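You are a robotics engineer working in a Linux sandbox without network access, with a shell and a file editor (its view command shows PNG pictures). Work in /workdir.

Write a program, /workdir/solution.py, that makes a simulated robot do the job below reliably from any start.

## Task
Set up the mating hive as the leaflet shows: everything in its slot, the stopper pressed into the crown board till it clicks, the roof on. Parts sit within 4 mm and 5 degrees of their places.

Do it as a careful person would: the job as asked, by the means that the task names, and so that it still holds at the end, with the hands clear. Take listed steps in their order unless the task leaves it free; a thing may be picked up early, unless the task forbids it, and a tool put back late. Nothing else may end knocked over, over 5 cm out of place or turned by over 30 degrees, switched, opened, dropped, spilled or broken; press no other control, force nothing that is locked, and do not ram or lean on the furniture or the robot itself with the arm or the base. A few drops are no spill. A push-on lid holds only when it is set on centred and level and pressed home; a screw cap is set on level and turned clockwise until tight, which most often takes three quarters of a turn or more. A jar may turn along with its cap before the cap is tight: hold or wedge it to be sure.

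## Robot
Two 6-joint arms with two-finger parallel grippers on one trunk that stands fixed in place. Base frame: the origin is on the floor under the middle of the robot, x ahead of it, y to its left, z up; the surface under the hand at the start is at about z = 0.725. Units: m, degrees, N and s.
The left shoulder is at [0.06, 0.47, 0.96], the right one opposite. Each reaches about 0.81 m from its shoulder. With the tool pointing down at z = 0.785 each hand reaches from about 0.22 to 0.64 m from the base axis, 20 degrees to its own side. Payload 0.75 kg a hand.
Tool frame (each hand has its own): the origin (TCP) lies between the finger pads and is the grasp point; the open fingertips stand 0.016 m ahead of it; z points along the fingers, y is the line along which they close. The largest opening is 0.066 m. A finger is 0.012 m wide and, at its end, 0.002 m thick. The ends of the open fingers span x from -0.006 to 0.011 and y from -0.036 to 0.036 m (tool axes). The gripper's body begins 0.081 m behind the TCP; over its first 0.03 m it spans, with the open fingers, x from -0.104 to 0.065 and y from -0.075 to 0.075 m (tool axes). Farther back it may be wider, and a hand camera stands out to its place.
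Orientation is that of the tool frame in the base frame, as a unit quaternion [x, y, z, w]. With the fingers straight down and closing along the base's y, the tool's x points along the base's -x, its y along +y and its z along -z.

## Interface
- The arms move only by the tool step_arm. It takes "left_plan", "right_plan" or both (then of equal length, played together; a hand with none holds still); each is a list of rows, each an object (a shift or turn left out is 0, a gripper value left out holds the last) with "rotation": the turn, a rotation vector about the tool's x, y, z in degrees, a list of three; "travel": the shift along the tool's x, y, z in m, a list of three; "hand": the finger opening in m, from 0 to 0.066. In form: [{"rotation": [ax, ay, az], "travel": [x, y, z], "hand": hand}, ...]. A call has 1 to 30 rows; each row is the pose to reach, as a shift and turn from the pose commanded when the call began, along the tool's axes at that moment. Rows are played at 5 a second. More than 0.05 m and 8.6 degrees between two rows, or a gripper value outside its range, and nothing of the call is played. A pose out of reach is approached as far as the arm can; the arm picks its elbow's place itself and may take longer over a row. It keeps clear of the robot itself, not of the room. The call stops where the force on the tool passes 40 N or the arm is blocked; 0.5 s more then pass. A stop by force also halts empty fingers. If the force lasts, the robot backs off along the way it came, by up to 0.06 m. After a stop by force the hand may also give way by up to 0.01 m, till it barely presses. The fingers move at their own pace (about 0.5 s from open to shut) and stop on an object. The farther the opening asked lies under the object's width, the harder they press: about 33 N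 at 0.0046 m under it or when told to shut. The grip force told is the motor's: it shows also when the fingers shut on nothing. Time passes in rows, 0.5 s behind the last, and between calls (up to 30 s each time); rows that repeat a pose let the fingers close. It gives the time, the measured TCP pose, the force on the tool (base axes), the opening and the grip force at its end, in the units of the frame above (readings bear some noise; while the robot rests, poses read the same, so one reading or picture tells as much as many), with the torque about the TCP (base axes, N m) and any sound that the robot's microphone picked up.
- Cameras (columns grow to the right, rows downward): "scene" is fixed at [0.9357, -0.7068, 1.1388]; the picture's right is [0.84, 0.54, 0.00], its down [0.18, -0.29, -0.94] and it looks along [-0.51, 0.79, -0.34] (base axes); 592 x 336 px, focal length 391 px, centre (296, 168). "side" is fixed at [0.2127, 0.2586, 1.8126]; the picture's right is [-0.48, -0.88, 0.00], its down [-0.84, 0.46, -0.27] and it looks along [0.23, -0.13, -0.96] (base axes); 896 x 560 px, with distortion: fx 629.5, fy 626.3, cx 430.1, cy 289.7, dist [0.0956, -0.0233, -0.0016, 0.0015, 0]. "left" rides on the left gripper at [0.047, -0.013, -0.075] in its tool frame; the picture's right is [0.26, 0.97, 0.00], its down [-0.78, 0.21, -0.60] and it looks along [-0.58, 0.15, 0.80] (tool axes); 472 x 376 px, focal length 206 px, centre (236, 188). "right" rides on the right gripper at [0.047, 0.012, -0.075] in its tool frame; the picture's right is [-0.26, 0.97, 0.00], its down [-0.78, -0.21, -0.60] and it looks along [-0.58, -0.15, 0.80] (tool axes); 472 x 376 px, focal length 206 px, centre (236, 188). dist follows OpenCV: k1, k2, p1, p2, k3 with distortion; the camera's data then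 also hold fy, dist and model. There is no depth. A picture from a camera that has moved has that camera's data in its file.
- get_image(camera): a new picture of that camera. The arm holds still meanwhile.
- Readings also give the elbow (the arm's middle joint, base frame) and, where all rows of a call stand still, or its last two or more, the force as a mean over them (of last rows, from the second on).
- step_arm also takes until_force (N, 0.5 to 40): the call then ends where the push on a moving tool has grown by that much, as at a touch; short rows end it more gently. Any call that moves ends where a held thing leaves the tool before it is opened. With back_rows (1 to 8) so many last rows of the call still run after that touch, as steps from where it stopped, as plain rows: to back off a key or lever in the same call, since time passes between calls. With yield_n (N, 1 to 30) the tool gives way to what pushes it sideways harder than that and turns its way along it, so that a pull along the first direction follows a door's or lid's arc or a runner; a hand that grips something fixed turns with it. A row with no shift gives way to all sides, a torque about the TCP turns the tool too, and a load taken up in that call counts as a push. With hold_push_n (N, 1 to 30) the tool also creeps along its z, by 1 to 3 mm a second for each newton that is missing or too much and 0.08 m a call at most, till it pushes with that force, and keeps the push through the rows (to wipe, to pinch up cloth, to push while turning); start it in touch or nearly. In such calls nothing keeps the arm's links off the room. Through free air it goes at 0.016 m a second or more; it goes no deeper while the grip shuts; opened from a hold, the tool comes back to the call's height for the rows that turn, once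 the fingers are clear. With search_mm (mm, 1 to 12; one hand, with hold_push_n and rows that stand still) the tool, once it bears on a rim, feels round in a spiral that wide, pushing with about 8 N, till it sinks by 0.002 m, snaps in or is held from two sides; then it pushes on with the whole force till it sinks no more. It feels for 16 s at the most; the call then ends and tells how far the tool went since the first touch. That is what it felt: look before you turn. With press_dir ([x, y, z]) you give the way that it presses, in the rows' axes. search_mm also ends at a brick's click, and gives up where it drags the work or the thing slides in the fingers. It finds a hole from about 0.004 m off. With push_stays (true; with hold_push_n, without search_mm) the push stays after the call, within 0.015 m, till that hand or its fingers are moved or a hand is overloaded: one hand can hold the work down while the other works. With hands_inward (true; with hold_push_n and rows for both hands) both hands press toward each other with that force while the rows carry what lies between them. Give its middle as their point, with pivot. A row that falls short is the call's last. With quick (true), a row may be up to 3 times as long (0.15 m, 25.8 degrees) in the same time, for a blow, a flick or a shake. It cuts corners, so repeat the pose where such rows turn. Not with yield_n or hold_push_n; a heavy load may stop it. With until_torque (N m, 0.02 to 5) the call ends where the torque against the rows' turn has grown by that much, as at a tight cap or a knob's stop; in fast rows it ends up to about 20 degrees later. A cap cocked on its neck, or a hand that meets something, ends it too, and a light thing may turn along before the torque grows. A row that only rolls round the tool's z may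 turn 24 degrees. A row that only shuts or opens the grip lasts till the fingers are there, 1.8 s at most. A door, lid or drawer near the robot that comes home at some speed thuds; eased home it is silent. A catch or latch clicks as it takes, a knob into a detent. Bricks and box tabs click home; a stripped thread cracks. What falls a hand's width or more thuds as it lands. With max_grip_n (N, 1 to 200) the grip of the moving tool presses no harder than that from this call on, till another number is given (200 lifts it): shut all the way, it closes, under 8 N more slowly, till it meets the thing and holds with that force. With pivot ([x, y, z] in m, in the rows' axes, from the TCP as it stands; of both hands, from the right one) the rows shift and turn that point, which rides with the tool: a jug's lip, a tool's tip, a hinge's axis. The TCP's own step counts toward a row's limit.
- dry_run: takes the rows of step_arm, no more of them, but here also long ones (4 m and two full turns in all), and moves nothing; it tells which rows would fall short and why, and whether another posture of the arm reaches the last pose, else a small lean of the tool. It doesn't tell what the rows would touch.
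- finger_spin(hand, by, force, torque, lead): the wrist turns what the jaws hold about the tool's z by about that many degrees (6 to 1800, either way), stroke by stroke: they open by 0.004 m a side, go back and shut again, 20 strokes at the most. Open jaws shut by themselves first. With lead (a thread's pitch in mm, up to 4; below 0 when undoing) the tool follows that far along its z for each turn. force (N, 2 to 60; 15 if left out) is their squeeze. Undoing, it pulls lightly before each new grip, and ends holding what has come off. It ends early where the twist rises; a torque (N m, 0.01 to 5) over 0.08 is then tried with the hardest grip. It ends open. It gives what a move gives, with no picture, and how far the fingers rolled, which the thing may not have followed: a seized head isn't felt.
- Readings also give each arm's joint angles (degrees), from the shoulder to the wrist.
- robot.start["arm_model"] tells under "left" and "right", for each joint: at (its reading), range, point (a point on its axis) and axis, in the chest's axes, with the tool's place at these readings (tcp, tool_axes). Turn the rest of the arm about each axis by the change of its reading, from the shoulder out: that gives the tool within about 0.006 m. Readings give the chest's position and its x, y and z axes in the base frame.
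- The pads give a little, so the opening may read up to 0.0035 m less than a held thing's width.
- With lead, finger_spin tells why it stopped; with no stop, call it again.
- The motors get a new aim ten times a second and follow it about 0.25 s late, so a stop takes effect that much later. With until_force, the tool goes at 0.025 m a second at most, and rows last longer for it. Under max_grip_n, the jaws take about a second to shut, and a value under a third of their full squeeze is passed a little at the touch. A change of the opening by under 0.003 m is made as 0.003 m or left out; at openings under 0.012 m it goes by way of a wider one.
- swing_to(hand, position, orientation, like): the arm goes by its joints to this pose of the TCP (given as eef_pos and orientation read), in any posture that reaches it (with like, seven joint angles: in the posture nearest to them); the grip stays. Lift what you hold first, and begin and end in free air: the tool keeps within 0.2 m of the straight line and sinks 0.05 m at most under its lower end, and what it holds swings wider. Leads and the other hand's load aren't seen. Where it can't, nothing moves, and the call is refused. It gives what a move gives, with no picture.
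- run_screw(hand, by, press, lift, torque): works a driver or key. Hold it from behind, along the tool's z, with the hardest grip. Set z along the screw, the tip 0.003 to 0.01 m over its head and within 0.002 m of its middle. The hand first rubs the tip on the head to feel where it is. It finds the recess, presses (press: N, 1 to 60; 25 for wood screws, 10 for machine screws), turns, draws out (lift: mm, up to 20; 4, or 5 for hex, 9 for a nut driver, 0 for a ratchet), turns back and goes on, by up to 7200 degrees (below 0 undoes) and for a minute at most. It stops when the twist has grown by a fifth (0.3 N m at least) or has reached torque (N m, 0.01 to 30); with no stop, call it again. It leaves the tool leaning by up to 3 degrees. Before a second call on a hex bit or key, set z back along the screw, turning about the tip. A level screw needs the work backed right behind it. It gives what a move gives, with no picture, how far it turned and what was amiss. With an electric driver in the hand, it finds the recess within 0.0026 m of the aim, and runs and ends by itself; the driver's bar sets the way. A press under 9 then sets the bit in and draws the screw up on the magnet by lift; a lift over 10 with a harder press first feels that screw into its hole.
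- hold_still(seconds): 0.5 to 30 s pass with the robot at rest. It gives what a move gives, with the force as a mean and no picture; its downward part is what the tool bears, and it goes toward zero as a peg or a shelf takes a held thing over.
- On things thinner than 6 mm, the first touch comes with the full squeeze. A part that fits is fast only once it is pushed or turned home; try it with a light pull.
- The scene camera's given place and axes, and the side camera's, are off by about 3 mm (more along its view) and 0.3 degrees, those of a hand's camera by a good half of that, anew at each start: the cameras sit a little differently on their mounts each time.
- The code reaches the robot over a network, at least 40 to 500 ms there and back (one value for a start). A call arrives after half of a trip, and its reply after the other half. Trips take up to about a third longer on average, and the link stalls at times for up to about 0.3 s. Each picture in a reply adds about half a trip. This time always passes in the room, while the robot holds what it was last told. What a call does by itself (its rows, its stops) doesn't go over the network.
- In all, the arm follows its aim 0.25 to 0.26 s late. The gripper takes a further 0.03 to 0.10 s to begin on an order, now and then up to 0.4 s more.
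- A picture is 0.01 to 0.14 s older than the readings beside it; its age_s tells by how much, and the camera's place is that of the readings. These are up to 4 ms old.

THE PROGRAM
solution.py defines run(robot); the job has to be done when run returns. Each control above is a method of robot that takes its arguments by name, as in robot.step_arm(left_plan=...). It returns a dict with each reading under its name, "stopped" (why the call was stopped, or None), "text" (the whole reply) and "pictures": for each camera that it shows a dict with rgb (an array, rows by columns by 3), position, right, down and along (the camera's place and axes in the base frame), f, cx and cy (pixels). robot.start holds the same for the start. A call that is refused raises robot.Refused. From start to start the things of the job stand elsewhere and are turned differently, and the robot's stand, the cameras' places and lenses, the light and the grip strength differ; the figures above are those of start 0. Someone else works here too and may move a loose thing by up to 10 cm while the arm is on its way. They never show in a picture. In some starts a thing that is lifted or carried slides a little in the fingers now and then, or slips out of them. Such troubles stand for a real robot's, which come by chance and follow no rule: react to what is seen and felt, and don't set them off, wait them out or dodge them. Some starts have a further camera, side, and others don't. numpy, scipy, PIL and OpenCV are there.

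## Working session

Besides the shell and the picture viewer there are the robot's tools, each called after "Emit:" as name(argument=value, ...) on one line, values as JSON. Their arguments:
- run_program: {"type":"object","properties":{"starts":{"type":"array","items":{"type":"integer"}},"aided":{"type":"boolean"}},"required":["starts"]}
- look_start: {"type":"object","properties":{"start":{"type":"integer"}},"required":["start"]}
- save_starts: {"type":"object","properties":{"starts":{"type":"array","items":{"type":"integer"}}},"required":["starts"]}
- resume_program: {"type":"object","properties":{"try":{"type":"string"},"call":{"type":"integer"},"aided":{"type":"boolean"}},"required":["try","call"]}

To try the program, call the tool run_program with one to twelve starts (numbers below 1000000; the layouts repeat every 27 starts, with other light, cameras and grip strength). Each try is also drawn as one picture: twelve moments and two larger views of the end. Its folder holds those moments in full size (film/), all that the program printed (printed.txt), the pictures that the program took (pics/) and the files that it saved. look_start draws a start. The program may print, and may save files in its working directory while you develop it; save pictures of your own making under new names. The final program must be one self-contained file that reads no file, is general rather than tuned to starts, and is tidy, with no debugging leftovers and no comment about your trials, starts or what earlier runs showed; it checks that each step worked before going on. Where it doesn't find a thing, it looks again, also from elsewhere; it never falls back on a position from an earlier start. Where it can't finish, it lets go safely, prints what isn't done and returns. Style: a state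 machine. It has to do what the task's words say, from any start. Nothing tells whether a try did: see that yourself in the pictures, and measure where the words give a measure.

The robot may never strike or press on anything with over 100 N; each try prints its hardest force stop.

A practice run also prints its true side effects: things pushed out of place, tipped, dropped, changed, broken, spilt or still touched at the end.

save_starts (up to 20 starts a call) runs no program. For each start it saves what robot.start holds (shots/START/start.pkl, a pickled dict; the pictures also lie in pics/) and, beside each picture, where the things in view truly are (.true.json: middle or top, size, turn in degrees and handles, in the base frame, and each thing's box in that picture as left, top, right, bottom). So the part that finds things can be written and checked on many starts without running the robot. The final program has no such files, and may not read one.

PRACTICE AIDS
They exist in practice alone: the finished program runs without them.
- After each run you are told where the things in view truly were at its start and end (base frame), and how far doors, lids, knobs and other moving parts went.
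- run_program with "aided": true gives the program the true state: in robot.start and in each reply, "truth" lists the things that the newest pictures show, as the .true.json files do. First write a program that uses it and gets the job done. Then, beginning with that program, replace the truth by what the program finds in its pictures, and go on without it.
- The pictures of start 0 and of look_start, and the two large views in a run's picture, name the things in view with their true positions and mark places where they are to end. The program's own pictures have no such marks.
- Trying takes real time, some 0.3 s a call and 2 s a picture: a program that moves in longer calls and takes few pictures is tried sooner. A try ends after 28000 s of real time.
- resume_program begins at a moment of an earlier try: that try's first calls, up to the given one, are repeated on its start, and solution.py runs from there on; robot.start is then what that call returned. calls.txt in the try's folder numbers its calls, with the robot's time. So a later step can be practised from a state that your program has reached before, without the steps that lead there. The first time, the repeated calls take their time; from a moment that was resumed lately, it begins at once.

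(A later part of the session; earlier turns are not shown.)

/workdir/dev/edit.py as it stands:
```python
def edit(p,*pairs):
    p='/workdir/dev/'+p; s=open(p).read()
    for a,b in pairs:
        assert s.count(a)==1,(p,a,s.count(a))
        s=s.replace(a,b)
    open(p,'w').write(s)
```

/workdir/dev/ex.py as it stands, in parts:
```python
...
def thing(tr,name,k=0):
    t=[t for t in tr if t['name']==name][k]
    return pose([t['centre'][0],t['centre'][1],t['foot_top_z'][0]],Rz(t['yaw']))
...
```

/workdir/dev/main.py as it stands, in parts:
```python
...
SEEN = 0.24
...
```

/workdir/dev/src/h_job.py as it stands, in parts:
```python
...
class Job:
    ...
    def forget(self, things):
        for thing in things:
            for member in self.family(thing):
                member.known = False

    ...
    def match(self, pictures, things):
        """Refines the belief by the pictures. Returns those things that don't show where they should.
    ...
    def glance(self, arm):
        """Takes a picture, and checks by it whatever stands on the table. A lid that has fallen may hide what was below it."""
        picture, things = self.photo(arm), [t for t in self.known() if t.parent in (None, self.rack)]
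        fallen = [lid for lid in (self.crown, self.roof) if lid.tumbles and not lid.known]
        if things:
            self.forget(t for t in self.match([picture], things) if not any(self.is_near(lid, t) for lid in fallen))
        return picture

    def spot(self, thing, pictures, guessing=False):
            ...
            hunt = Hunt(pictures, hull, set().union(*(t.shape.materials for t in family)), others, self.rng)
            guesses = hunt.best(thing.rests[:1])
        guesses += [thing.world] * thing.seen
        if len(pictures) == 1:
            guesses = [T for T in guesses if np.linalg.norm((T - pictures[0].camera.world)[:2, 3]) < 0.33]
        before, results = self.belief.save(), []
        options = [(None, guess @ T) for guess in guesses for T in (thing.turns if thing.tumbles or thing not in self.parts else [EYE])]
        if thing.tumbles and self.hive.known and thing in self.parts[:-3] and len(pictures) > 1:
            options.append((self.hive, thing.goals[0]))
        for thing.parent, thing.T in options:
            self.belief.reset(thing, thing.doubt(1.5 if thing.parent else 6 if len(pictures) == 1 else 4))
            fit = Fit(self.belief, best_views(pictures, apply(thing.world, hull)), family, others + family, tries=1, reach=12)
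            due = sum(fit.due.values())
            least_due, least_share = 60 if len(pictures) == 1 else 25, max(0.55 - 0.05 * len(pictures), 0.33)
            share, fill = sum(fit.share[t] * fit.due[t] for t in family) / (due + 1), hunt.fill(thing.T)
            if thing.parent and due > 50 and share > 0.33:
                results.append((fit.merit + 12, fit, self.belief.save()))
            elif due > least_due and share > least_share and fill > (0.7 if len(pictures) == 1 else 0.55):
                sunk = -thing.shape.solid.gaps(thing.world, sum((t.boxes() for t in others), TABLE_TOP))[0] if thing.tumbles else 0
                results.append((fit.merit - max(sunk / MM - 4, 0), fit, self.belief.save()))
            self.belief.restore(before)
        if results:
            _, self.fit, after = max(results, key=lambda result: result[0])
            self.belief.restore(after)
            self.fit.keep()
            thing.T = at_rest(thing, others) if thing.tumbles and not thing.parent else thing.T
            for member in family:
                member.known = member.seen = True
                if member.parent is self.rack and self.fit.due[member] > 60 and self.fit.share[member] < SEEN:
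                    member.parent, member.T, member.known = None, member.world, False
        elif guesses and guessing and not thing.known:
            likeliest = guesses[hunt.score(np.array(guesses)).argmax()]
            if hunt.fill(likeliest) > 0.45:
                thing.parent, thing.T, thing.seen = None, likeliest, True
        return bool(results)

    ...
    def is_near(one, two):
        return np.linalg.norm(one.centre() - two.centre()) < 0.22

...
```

```bash
cd /workdir/dev; sed -n 520,665p src/h_job.py; cat src/f_parts.py | sed -n 1,110p
```

```text
        """The hive's pose, shifted for the stopper by as much as the crown board is off its middle."""
        return self.hive.world @ pose(self.crown.T[:3, 3] * (1, 1, 0) * (part is self.stopper))

    def seat(self):
        """Lines the part up by sight at each stop, and lowers it to its goal."""
        arm, part, hive = self.arm, self.part, self.hive
        points = apply(part.T, part.shape.hull)

        def tool(stop):
            return self.site(part) @ stop @ self.goal @ inv(part.T)

        if (arm.T - hive.world)[1, 3] * arm.mirror < -0.05:
            self.go(arm, tool(part.stops[0]), must=False)
        self.eyes = self.watch([tool(stop) for stop in (part.stops[0], part.stops[1], EYE)])
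        self.go(arm, tool(part.stops[0]))
        k, hitches, looks = 0, 0, 0
        while True:
            self.belief.loosen(hive, hive.doubt(0.2))
            if part is self.stopper and k:
                self.observe(self.eyes, [hive, self.crown])
            else:
                self.belief.loosen(part, part.doubt(0.15 * len(self.eyes)))
                self.observe(self.eyes, [part, hive] + [self.crown] * (part is self.stopper))
            at, goal = inv(self.site(part)) @ part.world, part.stops[k] @ self.goal
            looks += 1
            if k > 1 and part.off(at, goal)[:, 2].max() > (part.proud if k == len(part.stops) - 1 else 2.4) * MM:
                hitches += 1
                if hitches > 5:
                    self.jams += 1
                    raise Trouble(f"the {part.name} does not go in")
                k, looks = 0 if part is self.stopper else k - 1, 0
                self.belief.loosen(part, part.doubt(0.5))
                arm.glide(tool(part.stops[k]), learn=0)
                arm.settle(tool(part.stops[k]), 0.7 * MM, points)
                continue
            if k == len(part.stops) - 1:
                return self.leave
            off = np.abs(apply(at, part.shape.hull) - apply(goal, part.shape.hull))[:, :2].max()
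            arm.settle(tool(part.stops[k]), (2.5 if k == 0 else 0.8) * MM, points)
            if off < (6 if k == 0 else 1.8) * MM or looks > 3:
                k, looks = k + 1, 0
                self.lower(arm, tool(part.stops[k]), points)

    def leave(self):
        """Lets the part go and sees that it stays in its place. The stopper is pushed home first."""
        arm, part = self.arm, self.part
        if part is self.stopper:
            self.push_home(arm.T)
            arm.grip(0.04)
        self.let_go(arm, self.hive)
        arm.open()
        self.observe(self.eyes, [part, self.hive] + [self.crown] * (part is self.stopper))
        if not part.placed and not self.is_seated(part):
            raise Trouble(f"the {part.name} is not in its place")
        if part is self.stopper and not part.placed:
            return self.press
        self.tick_off(part)
        return self.choose

    def confirm(self):
        """Looks closely at a part that has slipped from the fingers into its place."""
        part = self.part
        print("The", part.name, "seems to have dropped into its place")
        part.parent, part.T = self.hive, inv(self.hive.world) @ part.world
        self.belief.reset(part, part.doubt(2))
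        for arm in self.arms:
            self.inspect(arm, [part, self.hive])
            self.park(arm)
        if self.is_seated(part):
            self.tick_off(part)
        return self.choose

    def is_seated(self, part):
        at = inv(self.site(part)) @ part.world
        off = part.off(at, part.stops[-1] @ part.nearest_goal(at))
        centred = np.all(np.abs(off.mean(0)[:2]) < (4 * MM, 4 * MM if part is self.slide else 9 * MM))
        return centred and off[:, 2].max() < 4.5 * MM and np.abs(off).max() < 12 * MM

    def tick_off(self, part):
        """Takes a seated part as being just at its goal; but the stopper needs the crown board's own pose."""
        part.T, part.placed = part.T if part is self.crown else part.nearest_goal(part.T), True

    def push_home(self, T):
        """Bears down on the stopper, harder and harder, till it clicks. Some push stays, so as not to draw it out again."""
        for push in (8, 14, 19, 23, 26):
            if not self.stopper.placed:
                self.arm.bear_down(T, push)
        self.arm.bear_down(self.arm.T, 9)

    def press(self):
        """Pushes on the stopper's top with both fingertips."""
        arm = self.arm
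        home = pose(apply(self.site(self.stopper) @ self.goal, Z * STOPPER.high[2]), arm.T[:3, :3]) @ inv(TIP)
        arm.grip(0.013)
        arm.settle(shift(z=12) @ home, 1.5 * MM)
        arm.glide(shift(z=4) @ home, pace=0.004, learn=0)
        self.push_home(home)
        arm.glide(shift(z=BACK_OFF) @ home, learn=0)
        if not self.stopper.placed:
            raise Trouble("the stopper did not click")
        return self.choose

    def recover(self):
        """Gets the hands clear and finds again what is not where it was."""
        for arm in self.arms:
            if arm.has_lost_load():
                thing, arm.load, arm.mass = arm.load, None, 0
                thing.parent, thing.T, thing.known = None, thing.world, False
            elif arm.load and not arm.load.known:
                self.jams += 1
                self.belief.loosen(arm.load, arm.load.doubt(4))
                for member in self.family(arm.load):
                    member.known = True
        if self.hive.parent:
            self.let_go(self.hive.parent, None)
        for arm in self.arms:
            self.rise(arm)
        self.planner.searching = not all(t.known for t in self.things if t.seen)
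        self.look_closer()
        return self.survey

    def finish(self):
        """Tells what is left, lays down what is held and gets the hands clear."""
        left = [part.name for part in self.parts if not part.placed]
        print("Not done: " + ", ".join(left) if left else "The hive is set up")
        for arm in self.arms:
            if arm.load is self.hive:
                self.let_go(arm, None)
            elif arm.load and not arm.has_lost_load():
                self.put_down(arm)
            self.rise(arm)
            self.park(arm)


def best_views(pictures, corners):
    """The three pictures that show most of the corners, from nearest."""
    return sorted(pictures, key=lambda p: -p.shows(p.project(corners)).mean() / np.linalg.norm(p.camera.world[:3, 3] - corners.mean(0)))[:3]


def is_sought(thing):
    """Whether a thing has to be searched for by itself, and not with what it rides on."""
    return not thing.known and (thing.parent is None or isinstance(thing.parent, Thing) and thing.parent.known)


def run(robot):
    Job(robot).run()


# ------------------------------------------------------------------ grips and places

Grip = namedtuple("Grip", "T width opening cost final")
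RELEASE = 5 * MM
PAD = shift(3, 0, 6)
BACK_OFF = 40
HALF_TURN = (EYE, rz(180))
SEEN = 0.24
QUARTERS, FAN = (0, 90, 180, 270), range(-45, 46, 15)
X, Y, Z = np.eye(3)


def pinches(point, across, width, slack, tilts=range(-60, 61, 10), cost=0.0, final=True, toward=(0, 0, -1)):
    """Grips that pinch a point (mm) across a direction, each tilted about that direction."""
    return [Grip(pose(np.array(point) * MM, np.c_[np.cross(y, toward), y, toward]) @ ry(tilt) @ inv(PAD),
                 width * MM, (width + slack) * MM, cost + (tilt / 45) ** 2, final)
            for y in (unit(across), -unit(across)) for tilt in tilts]


def grip_gaps(grips, at, room, leaving=False, far=0.008):
    """The least gap to the room of the gripper on its way into, or out of, each grip of a thing at a pose."""
    poses = np.array([g.T for g in grips])
    openings = np.array([g.width + RELEASE - 2 * MM if leaving else g.opening for g in grips])
    way = np.array([shift(z=-back) for back in (0, BACK_OFF / 2, BACK_OFF)])
    gaps = np.zeros(len(grips))
    for opening in set(openings):
        same = openings == opening
        gaps[same] = gripper(opening).gaps(at @ poses[same, None] @ way, room, far).reshape(-1, len(way)).min(1)
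    return gaps


class Thing(Node):
    """A thing on the table. turns: poses of it with much the same outline. rests: the ways it lies, the usual one first.
    tumbles: it may have fallen, and lie anyhow. known: its pose holds now. seen: its pose tells where to look.
    placed: it stays where it is, whether it shows or not."""

    def __init__(self, name, shape, turns=(EYE,), rests=(EYE,), grips=(), mass=0.0, tumbles=False):
        super().__init__(name)
        self.shape, self.turns, self.rests, self.mass, self.tumbles = shape, turns, rests, mass, tumbles
        self.known = self.seen = self.placed = False
        self.grips = [g for g, gap in zip(grips, grip_gaps(grips, EYE, shape.solid)) if gap > 0.2 * MM] if grips else []

    def boxes(self):
        return self.shape.solid.moved(self.world)

    def centre(self):
        return apply(self.world, self.shape.middle)

    def doubt(self, size=1.0):
        """How the thing may have moved: in the fingers, in its slot, or about on the table."""
        if isinstance(self.parent, Arm):
            return self.at_pads(spread(1.5, 0.1, 1.5, 0.1, 2.5, 0.1)) * size
        about = adjoint(pose(self.shape.middle, self.T[:3, :3].T))
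        if self.parent is not None:
            return about @ spread(1, 1, 0.6, 0.5, 0.5, 0.6) * size
        return about @ (spread(2, 2, 0, 0, 0, 1.5) if self.lies_flat() else spread(1.5, 1.5, 1, 1.2, 1.2, 1.5)) * size

    def least_share(self):
        """The share of its edges that has to show. Cork hardly stands out against the crown board."""
        if self.placed or self.parent and self.shape is STOPPER:
            return 0
        return SEEN / 2 if isinstance(self.parent, Arm) else SEEN

    def at_pads(self, doubt):
        return adjoint(inv(self.T) @ PAD) @ doubt

    def lies_flat(self):
        level = any(self.T[2, :3] @ rest[2, :3] > 0.9999 for rest in self.rests)
        return level and self.shape is not SLIDE and abs(apply(self.T, self.shape.hull)[:, 2].min() - TABLE) < 0.3 * MM


class Part(Thing):
    """A thing that goes into the hive. goals: its right poses there. stops: where it is lined up
    on its way in, as shifts from the goal along the hive's axes. stands: it may be laid on the table.
    proud: how many mm too high it may look at its last stop, well short of where it could catch."""

    def __init__(self, name, shape, place, alike, stops, stands=True, proud=4.5, **more):
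        super().__init__(name, shape, **more)
        self.stands, self.proud = stands, proud
        self.goals = [shift(*place) @ T for T in alike]
        self.stops = [shift(*stop) for stop in stops]
        showing = apply(self.goals[0], shape.hull)[:, 2] > 0.095
        self.marks = shape.hull[showing] if showing.any() else shape.hull

    def nearest_goal(self, T):
        return min(self.goals, key=lambda goal: angle_between(goal, T))

    def off(self, T, goal):
        """How far the corners that show in the hive are from their places."""
        if self.shape is STOPPER:
            return apply(T, self.shape.middle[None]) - apply(goal, self.shape.middle[None])
        return apply(T, self.marks) - apply(goal, self.marks)


def above(*heights):
    return [(0, 0, h) for h in heights]


def turns_about(shape, *turns):
    return [pose(shape.middle) @ T @ pose(-shape.middle) for T in turns]


def make_slide():
    middle = shift(0, 1.7, 28)
    turns = [middle @ ry(a) @ rz(b) @ inv(middle) for a in QUARTERS for b in (0, 180)]
    grips = pinches((0, -11, 48), X, 16, 11, range(-30, 31, 10), toward=unit((0, 1, -1)))
    for height, skew, roll in product((18, 28, 38, 48), (0, -11, 11, -22, 22), (0, -12, 12)):
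        R = (ry(skew) @ rz(roll))[:3, :3]
```

```bash
cd /workdir/dev; ls /workdir/runs | tail -30; grep -n -i "lost\|spot" /workdir/runs/067_start3043/log.txt | head -60; cat /workdir/runs/067_start3043/printed.txt | head -60
```

```text
063_start3020
063_start3021
063_start3022
063_start3023
064_start3023
064_start3024
064_start3025
064_start3026
064_start3027
064_start3028
064_start3029
064_start3030
064_start3031
064_start3032
064_start3033
064_start3034
065_start3027
066_start3027
067_start3035
067_start3036
067_start3037
067_start3038
067_start3039
067_start3040
067_start3041
067_start3042
067_start3043
067_start3044
067_start3045
067_start3046
1:   3     4s spot crown board 1 True 0.82/233 [0.46 0.27 0.74] 0.3s board[-3.  2.  0.] y-1 t0/0
3:   5    11s spot mating hive 1 True 0.68/314 [0.39 0.01 0.78] 0.3s hive[-1.  2.  0.] y-1 t0/0
5:   7    16s spot hive roof 1 True 0.65/176 [0.29 0.3  0.76] 0.2s roof[ 1.  0. -0.] y-0 t0/0
9:  15    37s spot frame holder 1 True 0.44/88 [ 0.49 -0.27  0.74] 1.6s holder[-5. -4.  0.] y+0 t0/0
10:  17    42s match r hive 0.60/327 roof 0.46/21 holder 0.40/137 board 0.75/62 fr1 0.63/53 fr2 0.78/58 fr3 0.65/64 fr4 0.59/68 LOST ['queen excluder'] 1.2s hive[-2. -2.  0.] y-1 t0/0 roof[-1. -4. -0.] y-0 t0/0
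11:  17    42s spot fondant feeder 1 True 0.60/75 [ 0.33 -0.2   0.77] 0.2s feeder[-3. -3.  0.] y-0 t0/0
14:  23    60s match r hive 0.48/154 roof 0.61/51 board 0.78/53 feeder 0.60/21 LOST ['frame holder'] 0.9s hive[-2. -2.  0.] y-1 t0/0 roof[-1. -5. -0.] y-0 t0/0
15:  23    60s spot frame holder 1 True 0.44/59 [ 0.5  -0.27  0.74] 1.6s holder[-3. -3.  0.] y+0 t0/0
16:  24    67s spot mating hive 10 True 0.65/784 [0.39 0.   0.78] 3.1s hive[-1. -2.  0.] y-1 t0/0
17:  24    67s spot leaflet 10 True 0.59/299 [0.65 0.07 0.86] 1.3s 
18:  24    67s spot slide holder 10 True 0.71/144 [ 0.31 -0.3   0.74] 1.0s holder[-3. -2.  0.] y-0 t0/0
19:  24    67s spot stopper 10 True 0.68/87 [ 0.32 -0.47  0.74] 0.8s stoppe[-5. -2.  0.] y+30 t0/0
20:  24    67s spot entrance slide 10 True 0.54/153 [ 0.51 -0.42  0.73] 5.9s slide[-3. -4.  1.] y-1 t64/64
22:  28    90s match r hive 0.58/37 leafle 0.34/84 holder 0.56/105 holder 0.73/102 fr1 0.53/72 fr2 0.74/81 fr3 0.80/89 fr4 0.45/88 LOST ['queen excluder'] 1.2s hive[-0. -5.  0.] y-1 t0/0 roof[ 1. -6. -0.] y-0 t0/0
23:  28    90s spot queen excluder 2 False  [ 0.49 -0.36  0.79] 0.4s 
24:  28    90s spot entrance slide 2 True 0.61/150 [ 0.51 -0.42  0.73] 4.2s slide[-2. -5.  1.] y-0 t64/64
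25:  30    99s match r hive 0.55/134 leafle 0.44/59 holder 0.28/244 feeder 0.60/38 holder 0.74/56 slide 0.45/73 fr1 0.78/90 fr2 0.81/106 fr3 0.77/127 fr4 0.56/193 LOST ['hive roof'] 1.7s hive[-0. -4.  0.] y-1 t0/0 roof[ 2. -6. -0.] y-0 t0/0
27:  32   104s spot queen excluder 2 False  [ 0.49 -0.36  0.79] 0.4s 
29:  34   110s spot queen excluder 3 False  [ 0.49 -0.36  0.79] 0.5s 
31:  36   115s spot queen excluder 4 False  [ 0.49 -0.35  0.79] 0.6s 
33:  38   121s spot queen excluder 5 True 0.41/34 [ 0.5  -0.33  0.73] 0.7s exclud[  2.  27. -59.] y+0 t90/2
40:  55   172s match r slide 0.68/77 LOST ['frame holder'] 1.0s hive[-2. -1.  0.] y-0 t0/0
42:  58   185s spot mating hive 8 True 0.66/1316 [0.39 0.   0.78] 2.7s hive[-0. -1. -0.] y-1 t0/0
43:  58   185s spot hive roof 8 True 0.48/225 [0.29 0.3  0.76] 0.9s roof[ 1. -1. -0.] y-0 t0/0
44:  58   185s spot frame holder 8 True 0.24/138 [ 0.5  -0.27  0.74] 3.6s holder[-2. -2.  0.] y+0 t0/0
57:  81   250s match r holder 0.39/229 slide 0.38/183 fr2 0.76/22 fr3 0.75/28 LOST ['comb frame 4'] 0.6s holder[-1. -2.  0.] y+0 t0/0 slide[-2. -3.  3.] y+0 t64/64
59:  83   254s match r hive 0.55/208 roof 0.53/31 leafle 0.63/56 board 0.71/39 feeder 0.57/31 holder 0.75/91 slide 0.65/26 exclud 0.31/17 LOST ['frame holder'] 1.4s hive[-1. -3.  0.] y+0 t0/0 roof[ 1. -1. -0.] y-0 t0/0
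60:  85   260s match r hive 0.65/55 leafle 0.76/62 feeder 0.59/186 holder 0.72/112 slide 0.49/47 LOST ['queen excluder'] 0.7s hive[-1. -2.  0.] y-1 t0/0 roof[ 1. -1. -0.] y-0 t0/0
61:  85   260s spot frame holder 2 True 0.24/386 [ 0.5  -0.27  0.74] 4.1s holder[-3. -3.  0.] y-0 t0/0
62:  85   260s spot queen excluder 2 False  [ 0.5  -0.33  0.73] 0.4s 
66:  93   285s match l hive 0.65/129 roof 0.52/160 leafle 0.58/93 holder 0.56/10 board 0.78/128 feeder 0.67/23 holder 0.53/1 stoppe 0.76/22 fr1 0.63/37 fr4 0.31/14 LOST ['comb frame 3', 'comb frame 2'] 2.2s hive[-1. -1.  0.] y+0 t0/0 roof[-0. -0. -0.] y-0 t0/0
68:  98   304s match r hive 0.57/310 leafle 0.44/108 board 0.44/32 feeder 0.61/27 slide 0.34/55 LOST ['frame holder'] 0.9s hive[-2. -2.  0.] y-0 t0/0 roof[ 2. -1. -0.] y-1 t0/0
70: 100   311s spot frame holder 1 True 0.31/195 [ 0.49 -0.27  0.74] 2.1s holder[-5. -3.  0.] y-1 t0/0
74: 107   337s spot queen excluder 10 False  [ 0.5  -0.36  0.73] 1.0s 
76: 111   347s match r leafle 0.58/13 holder 0.43/260 fr1 0.56/37 fr2 0.73/51 fr3 0.57/88 fr4 0.49/155 LOST ['entrance slide'] 0.9s hive[-1. -1.  0.] y-0 t0/0 roof[ 3. -8. -0.] y+0 t0/0
77: 111   347s spot queen excluder 2 False  [ 0.5  -0.36  0.73] 0.4s 
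78: 111   347s spot entrance slide 2 False  [ 0.51 -0.42  0.73] 6.1s 
80: 114   363s spot entrance slide 3 True 0.47/188 [ 0.51 -0.42  0.73] 7.9s slide[ 0. -2.  1.] y+0 t64/64
81: 114   363s spot queen excluder 3 False  [ 0.5  -0.36  0.73] 3.4s 
82: 116   379s match r hive 0.46/95 roof 0.56/33 leafle 0.79/52 board 0.68/72 feeder 0.57/18 holder 0.58/52 slide 0.57/56 stoppe 0.73/35 LOST ['frame holder'] 2.3s hive[-0. -4.  0.] y+0 t0/0 roof[  4. -20.  -0.] y-1 t0/0
83: 116   379s spot frame holder 4 True 0.33/760 [ 0.5  -0.27  0.74] 9.0s holder[-2. -3.  0.] y+0 t0/0
84: 116   379s spot queen excluder 4 True 0.40/272 [ 0.49 -0.35  0.79] 5.3s exclud[-3. -1.  1.] y+0 t2/2
Trouble: not where it was: comb frame 4 x1; The hive is set up x1 |  604  1312s END placed ['slide', 'exclud', 'feeder', 'fr1', 'fr2', 'fr3', 'fr4', 'board', 'stoppe', 'roof'] real 1349s
```

```bash
cd /workdir/dev; cp -r src src_bak_1920; python - <<'E'
from edit import edit
edit('src/h_job.py',
('''            self.forget(t for t in self.match([picture], things) if not any(self.is_near(lid, t) for lid in fallen))''',
 '''            self.forget(t.parent or t for t in self.match([picture], things) if not any(self.is_near(lid, t) for lid in fallen))'''),
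('''            options.append((self.hive, thing.goals[0]))
''','''            options.append((self.hive, thing.goals[0]))
        if thing.parent is self.rack:
            options.append((self.rack, thing.T))
'''),
('''self.fit.due[member] > 60 and self.fit.share[member] < SEEN:''','''self.fit.due[member] > 60 and self.fit.share[member] < SEEN / 2:'''))
E
./build.sh; python lint.py | grep -v unused; sed -n 1,75p src/c_vision.py; ./stub.sh; cat /workdir/solution.py
```

```text
long lines 0 lines 2482


# ------------------------------------------------------------------ what is known

class Node:
    """A frame that rides on its parent, or stands in the room if it has none."""

    def __init__(self, name, T=EYE, parent=None):
        self.name, self.T, self.parent, self.slot = name, T, parent, None

    @property
    def world(self):
        return self.T if self.parent is None else self.parent.world @ self.T

    def rides_on(self, other):
        return self is other or (self.parent is not None and self.parent.rides_on(other))

    def state(self):
        return self.T

    def nudge(self, state, step):
        self.T = state @ step_pose(step)

    def basis(self):
        """The step of this frame for each of its uncertain quantities."""
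        return np.eye(6)

    def sway(self, size):
        """The step of this frame in the room, as a function of all uncertain quantities."""
        M = np.zeros((6, size)) if self.parent is None else adjoint(inv(self.T)) @ self.parent.sway(size)
        M[:, self.slot] += self.basis()
        return M


class Belief:
    """The joint covariance of all nodes, six quantities each."""

    def __init__(self):
        self.nodes, self.cov = [], np.zeros((0, 0))

    def reset(self, node, doubt):
        if node.slot is None:
            node.slot = slice(len(self.cov), len(self.cov) + 6)
            self.nodes.append(node)
            self.cov = np.pad(self.cov, (0, 6))
        self.cov[node.slot, :] = self.cov[:, node.slot] = 0
        self.loosen(node, doubt)

    def loosen(self, node, doubt):
        self.cov[node.slot, node.slot] += doubt @ doubt.T

    def relative(self, node, other):
        size = len(self.cov)
        return node.sway(size) - adjoint(inv(node.world) @ other.world) @ other.sway(size)

    def save(self):
        return [(n, n.parent, n.state()) for n in self.nodes], self.cov.copy()

    def restore(self, saved):
        for node, parent, state in saved[0]:
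            node.parent = parent
            node.nudge(state, np.zeros(6))
        self.cov = saved[1].copy()


# ------------------------------------------------------------------ fitting shapes to pictures

def features(rgb):
    """Brightness and two colour ratios, on a logarithmic scale."""
    c = np.log(np.asarray(rgb, np.float32) + 12)
    r, g, b = c[..., 0], c[..., 1], c[..., 2]
    return np.stack([(r + g) * 0.3, (r - g) * 1.2, b - (r + g) / 2], -1)


def colour_fit(seen, expected):
import sys; sys.path.insert(0,'/workdir/dev')
import dev
def run(robot): dev.run(robot,None)
```

Emit:
run_program(starts=[3043,3047,3048,3049,3050,3051,3052,3053,3054,3055,3056,3057], aided=true)

```text
start 3043: the program ran to its end; ended at 1129 s after 527 calls; force stops 0; side effects: none; picture: runs/068_start3043/film.png
truly, at the start (base frame, m): mating hive middle [0.389, 0.005, 0.784], turned -13.0 degrees; fondant feeder middle [0.337, -0.197, 0.773], turned -84.0 degrees; comb frame middle [0.504, -0.181, 0.781], turned -93.0 degrees; comb frame middle [0.502, -0.225, 0.781], turned -93.0 degrees; comb frame middle [0.5, -0.269, 0.781], turned -93.0 degrees; comb frame middle [0.498, -0.313, 0.781], turned -93.0 degrees; queen excluder middle [0.496, -0.353, 0.786], turned -93.0 degrees; entrance slide middle [0.514, -0.42, 0.73], turned 157.0 degrees; crown board middle [0.464, 0.268, 0.736], turned -92.0 degrees; hive roof middle [0.294, 0.303, 0.758], turned -97.0 degrees; stopper middle [0.327, -0.472, 0.736], turned -54.0 degrees; leaflet middle [0.678, 0.074, 0.858], turned -88.0 degrees; slide holder middle [0.31, -0.3, 0.741], turned 0.0 degrees; frame holder middle [0.5, -0.265, 0.738], turned -93.0 degrees
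truly, at the end (base frame, m): mating hive middle [0.345, 0.002, 0.784], turned 128.0 degrees; fondant feeder middle [0.287, 0.058, 0.785], turned 128.0 degrees; comb frame middle [0.345, -0.017, 0.793], turned 128.0 degrees; comb frame middle [0.325, 0.011, 0.793], turned 128.0 degrees; comb frame middle [0.367, -0.045, 0.793], turned 128.0 degrees; comb frame middle [0.388, -0.072, 0.793], turned 128.0 degrees; queen excluder middle [0.309, 0.032, 0.786], turned -52.0 degrees; entrance slide middle [0.422, 0.012, 0.765], turned 128.0 degrees; crown board middle [0.336, -0.005, 0.848], turned -52.0 degrees; hive roof middle [0.338, -0.005, 0.862], turned 128.0 degrees; stopper middle [0.336, -0.005, 0.848], turned 89.0 degrees; slide holder middle [0.31, -0.3, 0.741], turned 0.0 degrees; frame holder middle [0.5, -0.265, 0.738], turned -93.0 degrees
Trouble: not where it was: queen excluder x1; Trouble: the left arm was stopped (stopped in row 11 (left hand): the  x1; The hive is set up x1 |  527  1129s END placed ['slide', 'exclud', 'feeder', 'fr1', 'fr2', 'fr3', 'fr4', 'board', 'stoppe', 'roof'] real 1190s

start 3047: the program ran to its end; ended at 1003 s after 549 calls; force stops 0; side effects: none; picture: runs/068_start3047/film.png
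truly, at the start (base frame, m): mating hive middle [0.412, -0.015, 0.784], turned -98.0 degrees; fondant feeder middle [0.231, -0.092, 0.773], turned -163.0 degrees; comb frame middle [0.439, -0.185, 0.781], turned -90.0 degrees; comb frame middle [0.44, -0.229, 0.781], turned -90.0 degrees; comb frame middle [0.44, -0.273, 0.781], turned -90.0 degrees; comb frame middle [0.44, -0.317, 0.781], turned -90.0 degrees; queen excluder middle [0.44, -0.357, 0.786], turned -90.0 degrees; entrance slide middle [0.281, -0.43, 0.73], turned 148.0 degrees; crown board middle [0.494, 0.31, 0.736], turned -85.0 degrees; hive roof middle [0.302, 0.283, 0.758], turned -78.0 degrees; stopper middle [0.471, -0.411, 0.736], turned -160.0 degrees; slide holder middle [0.31, -0.3, 0.741], turned 0.0 degrees; frame holder middle [0.44, -0.269, 0.738], turned -90.0 degrees
truly, at the end (base frame, m): mating hive middle [0.369, -0.028, 0.784], turned -75.0 degrees; fondant feeder middle [0.401, -0.101, 0.785], turned 105.0 degrees; comb frame middle [0.376, -0.01, 0.793], turned -75.0 degrees; comb frame middle [0.385, -0.045, 0.793], turned -75.0 degrees; comb frame middle [0.367, 0.023, 0.793], turned -74.0 degrees; comb frame middle [0.358, 0.057, 0.793], turned -75.0 degrees; queen excluder middle [0.392, -0.069, 0.786], turned -75.0 degrees; entrance slide middle [0.294, -0.007, 0.765], turned -75.0 degrees; crown board middle [0.38, -0.024, 0.848], turned -75.0 degrees; hive roof middle [0.379, -0.025, 0.862], turned 105.0 degrees; stopper middle [0.38, -0.024, 0.848], turned -22.0 degrees; slide holder middle [0.31, -0.3, 0.741], turned 0.0 degrees; frame holder middle [0.44, -0.269, 0.738], turned -90.0 degrees
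Trouble: not where it was: crown board x1; The hive is set up x1 |  549  1002s END placed ['slide', 'exclud', 'feeder', 'fr1', 'fr2', 'fr3', 'fr4', 'board', 'stoppe', 'roof'] real 1140s

start 3048: the program ran to its end; ended at 1058 s after 578 calls; force stops 0; side effects: none; picture: runs/068_start3048/film.png
truly, at the start (base frame, m): mating hive middle [0.427, 0.01, 0.784], turned 0.0 degrees; fondant feeder middle [0.367, -0.224, 0.773], turned -12.0 degrees; comb frame middle [0.479, -0.279, 0.781], turned -90.0 degrees; comb frame middle [0.479, -0.323, 0.781], turned -90.0 degrees; comb frame middle [0.479, -0.367, 0.781], turned -90.0 degrees; comb frame middle [0.48, -0.411, 0.781], turned -90.0 degrees; queen excluder middle [0.48, -0.451, 0.786], turned -90.0 degrees; entrance slide middle [0.297, -0.506, 0.73], turned -92.0 degrees; crown board middle [0.524, 0.258, 0.736], turned -93.0 degrees; hive roof middle [0.301, 0.276, 0.758], turned -100.0 degrees; stopper middle [0.46, -0.19, 0.736], turned 144.0 degrees; frame holder middle [0.479, -0.363, 0.738], turned -90.0 degrees; slide holder middle [0.31, -0.35, 0.741], turned 0.0 degrees; leaflet middle [0.725, -0.096, 0.858], turned -86.0 degrees
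truly, at the end (base frame, m): mating hive middle [0.355, 0.008, 0.784], turned 145.0 degrees; fondant feeder middle [0.284, 0.045, 0.785], turned -35.0 degrees; comb frame middle [0.361, -0.009, 0.793], turned 145.0 degrees; comb frame middle [0.333, 0.011, 0.793], turned -35.0 degrees; comb frame middle [0.391, -0.029, 0.793], turned -35.0 degrees; comb frame middle [0.42, -0.049, 0.793], turned -35.0 degrees; queen excluder middle [0.311, 0.025, 0.786], turned -35.0 degrees; entrance slide middle [0.427, 0.04, 0.765], turned 145.0 degrees; crown board middle [0.348, 0.0, 0.848], turned -35.0 degrees; hive roof middle [0.349, -0.002, 0.862], turned 145.0 degrees; stopper middle [0.348, 0.0, 0.848], turned -62.0 degrees; slide holder middle [0.31, -0.35, 0.741], turned 0.0 degrees; frame holder middle [0.479, -0.363, 0.738], turned -90.0 degrees
The hive is set up x1 |  578  1058s END placed ['slide', 'exclud', 'feeder', 'fr1', 'fr2', 'fr3', 'fr4', 'board', 'stoppe', 'roof'] real 1163s

start 3049: the program ran to its end; ended at 969 s after 552 calls; force stops 0; side effects: none; picture: runs/068_start3049/film.png
truly, at the start (base frame, m): mating hive middle [0.399, 0.02, 0.784], turned -174.0 degrees; fondant feeder middle [0.25, -0.125, 0.773], turned -103.0 degrees; comb frame middle [0.49, -0.119, 0.781], turned -87.0 degrees; comb frame middle [0.492, -0.163, 0.781], turned -87.0 degrees; comb frame middle [0.495, -0.207, 0.781], turned -87.0 degrees; comb frame middle [0.498, -0.251, 0.781], turned -87.0 degrees; queen excluder middle [0.5, -0.29, 0.786], turned -87.0 degrees; entrance slide middle [0.402, -0.399, 0.73], turned 126.0 degrees; crown board middle [0.468, 0.314, 0.736], turned 92.0 degrees; hive roof middle [0.293, 0.258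, 0.758], turned 89.0 degrees; stopper middle [0.284, -0.342, 0.736], turned -33.0 degrees; frame holder middle [0.495, -0.202, 0.738], turned -87.0 degrees; slide holder middle [0.31, -0.25, 0.741], turned 0.0 degrees; syrup bottle middle [0.79, -0.48, 0.855], turned -78.0 degrees; leaflet middle [0.701, 0.178, 0.858], turned -75.0 degrees
truly, at the end (base frame, m): mating hive middle [0.402, 0.008, 0.784], turned -179.0 degrees; fondant feeder middle [0.322, -0.005, 0.785], turned 1.0 degrees; comb frame middle [0.418, -0.002, 0.793], turned 1.0 degrees; comb frame middle [0.382, -0.004, 0.793], turned -179.0 degrees; comb frame middle [0.453, -0.001, 0.793], turned 2.0 degrees; comb frame middle [0.488, -0.002, 0.793], turned 1.0 degrees; queen excluder middle [0.356, -0.003, 0.786], turned 1.0 degrees; entrance slide middle [0.44, 0.076, 0.765], turned -179.0 degrees; crown board middle [0.402, -0.003, 0.848], turned 1.0 degrees; hive roof middle [0.402, -0.003, 0.862], turned -179.0 degrees; stopper middle [0.402, -0.003, 0.848], turned 167.0 degrees; slide holder middle [0.31, -0.25, 0.741], turned 0.0 degrees; frame holder middle [0.495, -0.202, 0.738], turned -87.0 degrees
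The hive is set up x1 |  552   969s END placed ['slide', 'exclud', 'feeder', 'fr1', 'fr2', 'fr3', 'fr4', 'board', 'stoppe', 'roof'] real 1123s

start 3050: the program ran to its end; ended at 1469 s after 795 calls; force stops 1, the hardest at 45 N; side effects: none; picture: runs/068_start3050/film.png
truly, at the start (base frame, m): mating hive middle [0.496, -0.024, 0.784], turned 88.0 degrees; fondant feeder middle [0.312, 0.008, 0.773], turned -32.0 degrees; comb frame middle [0.523, -0.186, 0.781], turned -88.0 degrees; comb frame middle [0.525, -0.23, 0.781], turned -88.0 degrees; comb frame middle [0.526, -0.274, 0.781], turned -88.0 degrees; comb frame middle [0.528, -0.318, 0.781], turned -88.0 degrees; queen excluder middle [0.529, -0.358, 0.786], turned -88.0 degrees; entrance slide middle [0.584, -0.415, 0.73], turned 133.0 degrees; crown board middle [0.639, 0.326, 0.736], turned 92.0 degrees; hive roof middle [0.328, 0.301, 0.758], turned -87.0 degrees; stopper middle [0.384, -0.426, 0.736], turned 75.0 degrees; slide holder middle [0.36, -0.3, 0.741], turned 0.0 degrees; frame holder middle [0.526, -0.27, 0.738], turned -88.0 degrees
truly, at the end (base frame, m): mating hive middle [0.359, -0.054, 0.784], turned 139.0 degrees; fondant feeder middle [0.292, -0.01, 0.785], turned 139.0 degrees; comb frame middle [0.364, -0.072, 0.793], turned 139.0 degrees; comb frame middle [0.337, -0.048, 0.793], turned -41.0 degrees; comb frame middle [0.39, -0.094, 0.793], turned 139.0 degrees; comb frame middle [0.416, -0.117, 0.793], turned -41.0 degrees; queen excluder middle [0.317, -0.031, 0.786], turned 139.0 degrees; entrance slide middle [0.433, -0.029, 0.765], turned 139.0 degrees; crown board middle [0.353, -0.062, 0.848], turned 139.0 degrees;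 hive roof middle [0.353, -0.061, 0.862], turned 139.0 degrees; stopper middle [0.353, -0.062, 0.848], turned -49.0 degrees; slide holder middle [0.36, -0.3, 0.741], turned 0.0 degrees; frame holder middle [0.526, -0.27, 0.738], turned -88.0 degrees
Trouble: not where it was: comb frame 2 x7; Trouble: the right arm cannot reach there x2; Trouble: the right arm was stopped (stopped in row 4 (right hand): the x1; The hive is set up x1 |  795  1469s END placed ['slide', 'exclud', 'feeder', 'fr1', 'fr2', 'fr3', 'fr4', 'board', 'stoppe', 'roof'] real 1515s

start 3051: the program ran to its end; ended at 965 s after 514 calls; force stops 0; side effects: none; picture: runs/068_start3051/film.png
truly, at the start (base frame, m): mating hive middle [0.519, 0.141, 0.784], turned -179.0 degrees; fondant feeder middle [0.364, -0.062, 0.773], turned 159.0 degrees; comb frame middle [0.553, -0.025, 0.781], turned -91.0 degrees; comb frame middle [0.552, -0.069, 0.781], turned -91.0 degrees; comb frame middle [0.551, -0.113, 0.781], turned -91.0 degrees; comb frame middle [0.55, -0.157, 0.781], turned -91.0 degrees; queen excluder middle [0.55, -0.197, 0.786], turned -91.0 degrees; entrance slide middle [0.637, -0.279, 0.73], turned -98.0 degrees; crown board middle [0.639, 0.42, 0.736], turned 155.0 degrees; hive roof middle [0.378, 0.403, 0.758], turned -84.0 degrees; stopper middle [0.319, -0.217, 0.736], turned 32.0 degrees; slide holder middle [0.41, -0.2, 0.741], turned 0.0 degrees; frame holder middle [0.551, -0.109, 0.738], turned -91.0 degrees
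truly, at the end (base frame, m): mating hive middle [0.416, 0.136, 0.784], turned 147.0 degrees; fondant feeder middle [0.344, 0.17, 0.785], turned -33.0 degrees; comb frame middle [0.423, 0.12, 0.793], turned -32.0 degrees; comb frame middle [0.394, 0.138, 0.793], turned -33.0 degrees; comb frame middle [0.453, 0.1, 0.793], turned -33.0 degrees; comb frame middle [0.481, 0.081, 0.793], turned -33.0 degrees; queen excluder middle [0.372, 0.151, 0.786], turned -33.0 degrees; entrance slide middle [0.486, 0.171, 0.765], turned 147.0 degrees; crown board middle [0.41, 0.128, 0.848], turned -33.0 degrees; hive roof middle [0.409, 0.126, 0.862], turned 147.0 degrees; stopper middle [0.41, 0.128, 0.848], turned 159.0 degrees; slide holder middle [0.41, -0.2, 0.741], turned 0.0 degrees
The hive is set up x1 |  514   965s END placed ['slide', 'exclud', 'feeder', 'fr1', 'fr2', 'fr3', 'fr4', 'board', 'stoppe', 'roof'] real 1105s

start 3052: the program ran to its end; ended at 961 s after 545 calls; force stops 0; side effects: none; picture: runs/068_start3052/film.png
truly, at the start (base frame, m): mating hive middle [0.547, -0.004, 0.784], turned 111.0 degrees; fondant feeder middle [0.35, -0.07, 0.773], turned 0.0 degrees; comb frame middle [0.557, -0.185, 0.781], turned -92.0 degrees; comb frame middle [0.556, -0.229, 0.781], turned -92.0 degrees; comb frame middle [0.554, -0.273, 0.781], turned -92.0 degrees; comb frame middle [0.553, -0.317, 0.781], turned -92.0 degrees; queen excluder middle [0.552, -0.357, 0.786], turned -92.0 degrees; entrance slide middle [0.309, -0.163, 0.73], turned 89.0 degrees; crown board middle [0.596, 0.306, 0.736], turned -83.0 degrees; hive roof middle [0.406, 0.291, 0.758], turned -104.0 degrees; stopper middle [0.38, -0.391, 0.736],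 turned -84.0 degrees; slide holder middle [0.354, -0.212, 0.741], turned 1.0 degrees; frame holder middle [0.555, -0.269, 0.738], turned -92.0 degrees
truly, at the end (base frame, m): mating hive middle [0.464, 0.048, 0.784], turned 153.0 degrees; fondant feeder middle [0.387, 0.074, 0.785], turned -27.0 degrees; comb frame middle [0.473, 0.032, 0.793], turned -27.0 degrees; comb frame middle [0.442, 0.048, 0.793], turned -27.0 degrees; comb frame middle [0.503, 0.017, 0.793], turned -27.0 degrees; comb frame middle [0.534, 0.001, 0.793], turned -27.0 degrees; queen excluder middle [0.418, 0.059, 0.786], turned -27.0 degrees; entrance slide middle [0.531, 0.09, 0.765], turned 153.0 degrees; crown board middle [0.459, 0.038, 0.848], turned -27.0 degrees; hive roof middle [0.458, 0.037, 0.862], turned 153.0 degrees; stopper middle [0.459, 0.038, 0.848], turned 118.0 degrees; slide holder middle [0.354, -0.213, 0.741], turned 1.0 degrees; frame holder middle [0.555, -0.269, 0.738], turned -92.0 degrees
The hive is set up x1 |  545   961s END placed ['slide', 'exclud', 'feeder', 'fr1', 'fr2', 'fr3', 'fr4', 'board', 'stoppe', 'roof'] real 1083s

start 3053: the program ran to its end; ended at 1256 s after 586 calls; force stops 0; side effects: none; picture: runs/068_start3053/film.png
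truly, at the start (base frame, m): mating hive middle [0.464, 0.133, 0.784], turned -85.0 degrees; fondant feeder middle [0.312, 0.093, 0.773], turned 165.0 degrees; comb frame middle [0.472, -0.037, 0.781], turned -91.0 degrees; comb frame middle [0.472, -0.081, 0.781], turned -91.0 degrees; comb frame middle [0.471, -0.125, 0.781], turned -91.0 degrees; comb frame middle [0.47, -0.169, 0.781], turned -91.0 degrees; queen excluder middle [0.469, -0.208, 0.786], turned -91.0 degrees; entrance slide middle [0.295, -0.013, 0.73], turned -179.0 degrees; crown board middle [0.491, 0.477, 0.736], turned 93.0 degrees; hive roof middle [0.287, 0.417, 0.758], turned -80.0 degrees; stopper middle [0.313, -0.241, 0.736], turned -75.0 degrees; slide holder middle [0.31, -0.15, 0.741], turned 0.0 degrees; frame holder middle [0.471, -0.12, 0.738], turned -91.0 degrees; leaflet middle [0.714, 0.134, 0.858], turned -93.0 degrees
truly, at the end (base frame, m): mating hive middle [0.465, 0.133, 0.784], turned -85.0 degrees; fondant feeder middle [0.482, 0.055, 0.785], turned 95.0 degrees; comb frame middle [0.474, 0.149, 0.793], turned -86.0 degrees; comb frame middle [0.478, 0.114, 0.793], turned 95.0 degrees; comb frame middle [0.471, 0.184, 0.793], turned -86.0 degrees; comb frame middle [0.468, 0.219, 0.793], turned -86.0 degrees; queen excluder middle [0.479, 0.088, 0.786], turned 95.0 degrees; entrance slide middle [0.394, 0.168, 0.765], turned -85.0 degrees; crown board middle [0.475, 0.134, 0.848], turned -85.0 degrees; hive roof middle [0.475, 0.135, 0.862], turned 95.0 degrees; stopper middle [0.475, 0.134, 0.848], turned -116.0 degrees; slide holder middle [0.31, -0.15, 0.741], turned 0.0 degrees
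The hive is set up x1 |  586  1256s END placed ['slide', 'exclud', 'feeder', 'fr1', 'fr2', 'fr3', 'fr4', 'board', 'stoppe', 'roof'] real 1266s

start 3054: the program ran to its end; ended at 1196 s after 586 calls; force stops 0; side effects: none; picture: runs/068_start3054/film.png
truly, at the start (base frame, m): mating hive middle [0.402, 0.096, 0.784], turned -3.0 degrees; fondant feeder middle [0.363, -0.045, 0.773], turned -100.0 degrees; comb frame middle [0.497, -0.077, 0.781], turned -76.0 degrees; comb frame middle [0.507, -0.119, 0.781], turned -76.0 degrees; comb frame middle [0.518, -0.162, 0.781], turned -76.0 degrees; comb frame middle [0.529, -0.205, 0.781], turned -76.0 degrees; queen excluder middle [0.538, -0.243, 0.786], turned -76.0 degrees; entrance slide middle [0.326, -0.215, 0.755], turned 87.0 degrees; crown board middle [0.541, 0.426, 0.736], turned -120.0 degrees; hive roof middle [0.333, 0.417, 0.758], turned -89.0 degrees; stopper middle [0.559, -0.34, 0.736], turned -19.0 degrees; slide holder middle [0.337, -0.243, 0.741], turned 11.0 degrees; frame holder middle [0.517, -0.158, 0.738], turned -76.0 degrees
truly, at the end (base frame, m): mating hive middle [0.373, 0.089, 0.784], turned -30.0 degrees; fondant feeder middle [0.448, 0.06, 0.785], turned -29.0 degrees; comb frame middle [0.366, 0.106, 0.793], turned -30.0 degrees; comb frame middle [0.397, 0.089, 0.793], turned -29.0 degrees; comb frame middle [0.335, 0.124, 0.793], turned -29.0 degrees; comb frame middle [0.306, 0.141, 0.793], turned -30.0 degrees; queen excluder middle [0.419, 0.076, 0.786], turned -30.0 degrees; entrance slide middle [0.306, 0.05, 0.765], turned -30.0 degrees; crown board middle [0.379, 0.099, 0.848], turned -30.0 degrees; hive roof middle [0.379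, 0.098, 0.862], turned 151.0 degrees; stopper middle [0.379, 0.099, 0.848], turned -45.0 degrees; slide holder middle [0.337, -0.243, 0.741], turned 11.0 degrees
Trouble: not where it was: fondant feeder x1; Trouble: the right arm was stopped (stopped in row 7 (right hand): the x1; The hive is set up x1 |  586  1195s END placed ['slide', 'exclud', 'feeder', 'fr1', 'fr2', 'fr3', 'fr4', 'board', 'stoppe', 'roof'] real 1248s

start 3055: the program ran to its end; ended at 1383 s after 359 calls; force stops 0; side effects: none; picture: runs/068_start3055/film.png
truly, at the start (base frame, m): mating hive middle [0.39, 0.046, 0.784], turned -74.0 degrees; fondant feeder middle [0.261, -0.139, 0.773], turned -81.0 degrees; comb frame middle [0.468, -0.153, 0.781], turned -102.0 degrees; comb frame middle [0.459, -0.196, 0.781], turned -102.0 degrees; comb frame middle [0.449, -0.239, 0.781], turned -102.0 degrees; comb frame middle [0.44, -0.282, 0.781], turned -102.0 degrees; queen excluder middle [0.431, -0.321, 0.786], turned -102.0 degrees; entrance slide middle [0.236, -0.268, 0.734], turned 172.0 degrees; crown board middle [0.551, 0.346, 0.736], turned -61.0 degrees; hive roof middle [0.32, 0.356, 0.758], turned 84.0 degrees; stopper middle [0.428, -0.425, 0.736], turned 171.0 degrees; slide holder middle [0.268, -0.293, 0.741], turned -22.0 degrees; frame holder middle [0.45, -0.234, 0.738], turned -102.0 degrees; leaflet middle [0.681, -0.043, 0.858], turned -87.0 degrees
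truly, at the end (base frame, m): mating hive middle [0.363, 0.01, 0.784], turned -53.0 degrees; fondant feeder middle [0.261, -0.139, 0.773], turned -81.0 degrees; comb frame middle [0.468, -0.153, 0.781], turned -102.0 degrees; comb frame middle [0.459, -0.196, 0.781], turned -102.0 degrees; comb frame middle [0.449, -0.239, 0.781], turned -102.0 degrees; comb frame middle [0.44, -0.282, 0.781], turned -102.0 degrees; queen excluder middle [0.432, -0.319, 0.786], turned -102.0 degrees; entrance slide middle [0.53, -0.528, 0.73], turned -166.0 degrees; crown board middle [0.551, 0.346, 0.736], turned -61.0 degrees; hive roof middle [0.32, 0.356, 0.758], turned 84.0 degrees; stopper middle [0.416, -0.438, 0.736], turned 154.0 degrees; slide holder middle [0.27, -0.294, 0.741], turned -21.0 degrees; frame holder middle [0.45, -0.234, 0.738], turned -102.0 degrees
Trouble: the right arm was stopped (stopped in row 13 (right hand): th x1; Trouble: not found: entrance slide x4; Not done: entrance slide, queen excluder, fondant feeder, comb frame 1 x1 |  359  1383s END placed [] real 1647s

start 3056: the program ran to its end; ended at 1375 s after 688 calls; force stops 0; side effects: none; picture: runs/068_start3056/film.png
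truly, at the start (base frame, m): mating hive middle [0.501, 0.044, 0.784], turned -90.0 degrees; fondant feeder middle [0.431, -0.129, 0.773], turned -94.0 degrees; comb frame middle [0.579, -0.156, 0.781], turned -94.0 degrees; comb frame middle [0.575, -0.2, 0.781], turned -94.0 degrees; comb frame middle [0.572, -0.244, 0.781], turned -94.0 degrees; comb frame middle [0.569, -0.288, 0.781], turned -94.0 degrees; queen excluder middle [0.566, -0.328, 0.786], turned -94.0 degrees; entrance slide middle [0.617, -0.029, 0.73], turned -148.0 degrees; crown board middle [0.617, 0.419, 0.736], turned -80.0 degrees; hive roof middle [0.399, 0.332, 0.758], turned -95.0 degrees; stopper middle [0.455, -0.366, 0.736], turned -75.0 degrees; slide holder middle [0.41, -0.25, 0.741], turned 0.0 degrees; frame holder middle [0.573, -0.24, 0.738], turned -94.0 degrees
truly, at the end (base frame, m): mating hive middle [0.375, 0.048, 0.784], turned -84.0 degrees; fondant feeder middle [0.394, -0.03, 0.785], turned -84.0 degrees; comb frame middle [0.384, 0.063, 0.793], turned -84.0 degrees; comb frame middle [0.387, 0.029, 0.793], turned -84.0 degrees; comb frame middle [0.381, 0.099, 0.793], turned -84.0 degrees; comb frame middle [0.377, 0.133, 0.793], turned 96.0 degrees; queen excluder middle [0.39, 0.003, 0.786], turned -84.0 degrees; entrance slide middle [0.303, 0.081, 0.765], turned -84.0 degrees; crown board middle [0.385, 0.049, 0.848], turned -84.0 degrees; hive roof middle [0.385, 0.049, 0.862], turned -83.0 degrees; stopper middle [0.385, 0.049, 0.848], turned 49.0 degrees; slide holder middle [0.41, -0.25, 0.741], turned 0.0 degrees
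Trouble: the left arm was stopped (stopped in row 6 (left hand): the h x1; Trouble: not where it was: stopper x1; The hive is set up x1 |  688  1375s END placed ['slide', 'exclud', 'feeder', 'fr1', 'fr2', 'fr3', 'fr4', 'board', 'stoppe', 'roof'] real 1422s

start 3057: the program ran to its end; ended at 1050 s after 532 calls; force stops 0; side effects: none; picture: runs/068_start3057/film.png
truly, at the start (base frame, m): mating hive middle [0.354, 0.055, 0.784], turned 28.0 degrees; fondant feeder middle [0.248, -0.155, 0.773], turned -87.0 degrees; comb frame middle [0.477, -0.127, 0.781], turned -93.0 degrees; comb frame middle [0.475, -0.171, 0.781], turned -93.0 degrees; comb frame middle [0.473, -0.215, 0.781], turned -93.0 degrees; comb frame middle [0.471, -0.259, 0.781], turned -93.0 degrees; queen excluder middle [0.469, -0.299, 0.786], turned -93.0 degrees; entrance slide middle [0.268, -0.355, 0.73], turned 151.0 degrees; crown board middle [0.524, 0.316, 0.736], turned -90.0 degrees; hive roof middle [0.308, 0.359, 0.758], turned -80.0 degrees; stopper middle [0.524, -0.397, 0.736], turned 123.0 degrees; slide holder middle [0.31, -0.25, 0.741], turned 0.0 degrees; frame holder middle [0.473, -0.21, 0.738], turned -93.0 degrees; leaflet middle [0.724, 0.049, 0.858], turned -93.0 degrees
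truly, at the end (base frame, m): mating hive middle [0.339, 0.022, 0.784], turned 143.0 degrees; fondant feeder middle [0.269, 0.062, 0.785], turned 143.0 degrees; comb frame middle [0.345, 0.005, 0.793], turned -37.0 degrees; comb frame middle [0.317, 0.025, 0.793], turned 143.0 degrees; comb frame middle [0.373, -0.017, 0.793], turned -37.0 degrees; comb frame middle [0.4, -0.038, 0.793], turned 143.0 degrees; queen excluder middle [0.295, 0.041, 0.786], turned -37.0 degrees; entrance slide middle [0.412, 0.051, 0.765], turned 143.0 degrees; crown board middle [0.333, 0.014, 0.848], turned -37.0 degrees; hive roof middle [0.332, 0.014, 0.862], turned -37.0 degrees; stopper middle [0.333, 0.014, 0.848], turned -138.0 degrees; slide holder middle [0.31, -0.25, 0.741], turned 0.0 degrees; frame holder middle [0.473, -0.21, 0.738], turned -93.0 degrees
Trouble: the right arm cannot reach there x1; The hive is set up x1 |  532  1050s END placed ['slide', 'exclud', 'feeder', 'fr1', 'fr2', 'fr3', 'fr4', 'board', 'stoppe', 'roof'] real 1153s
```

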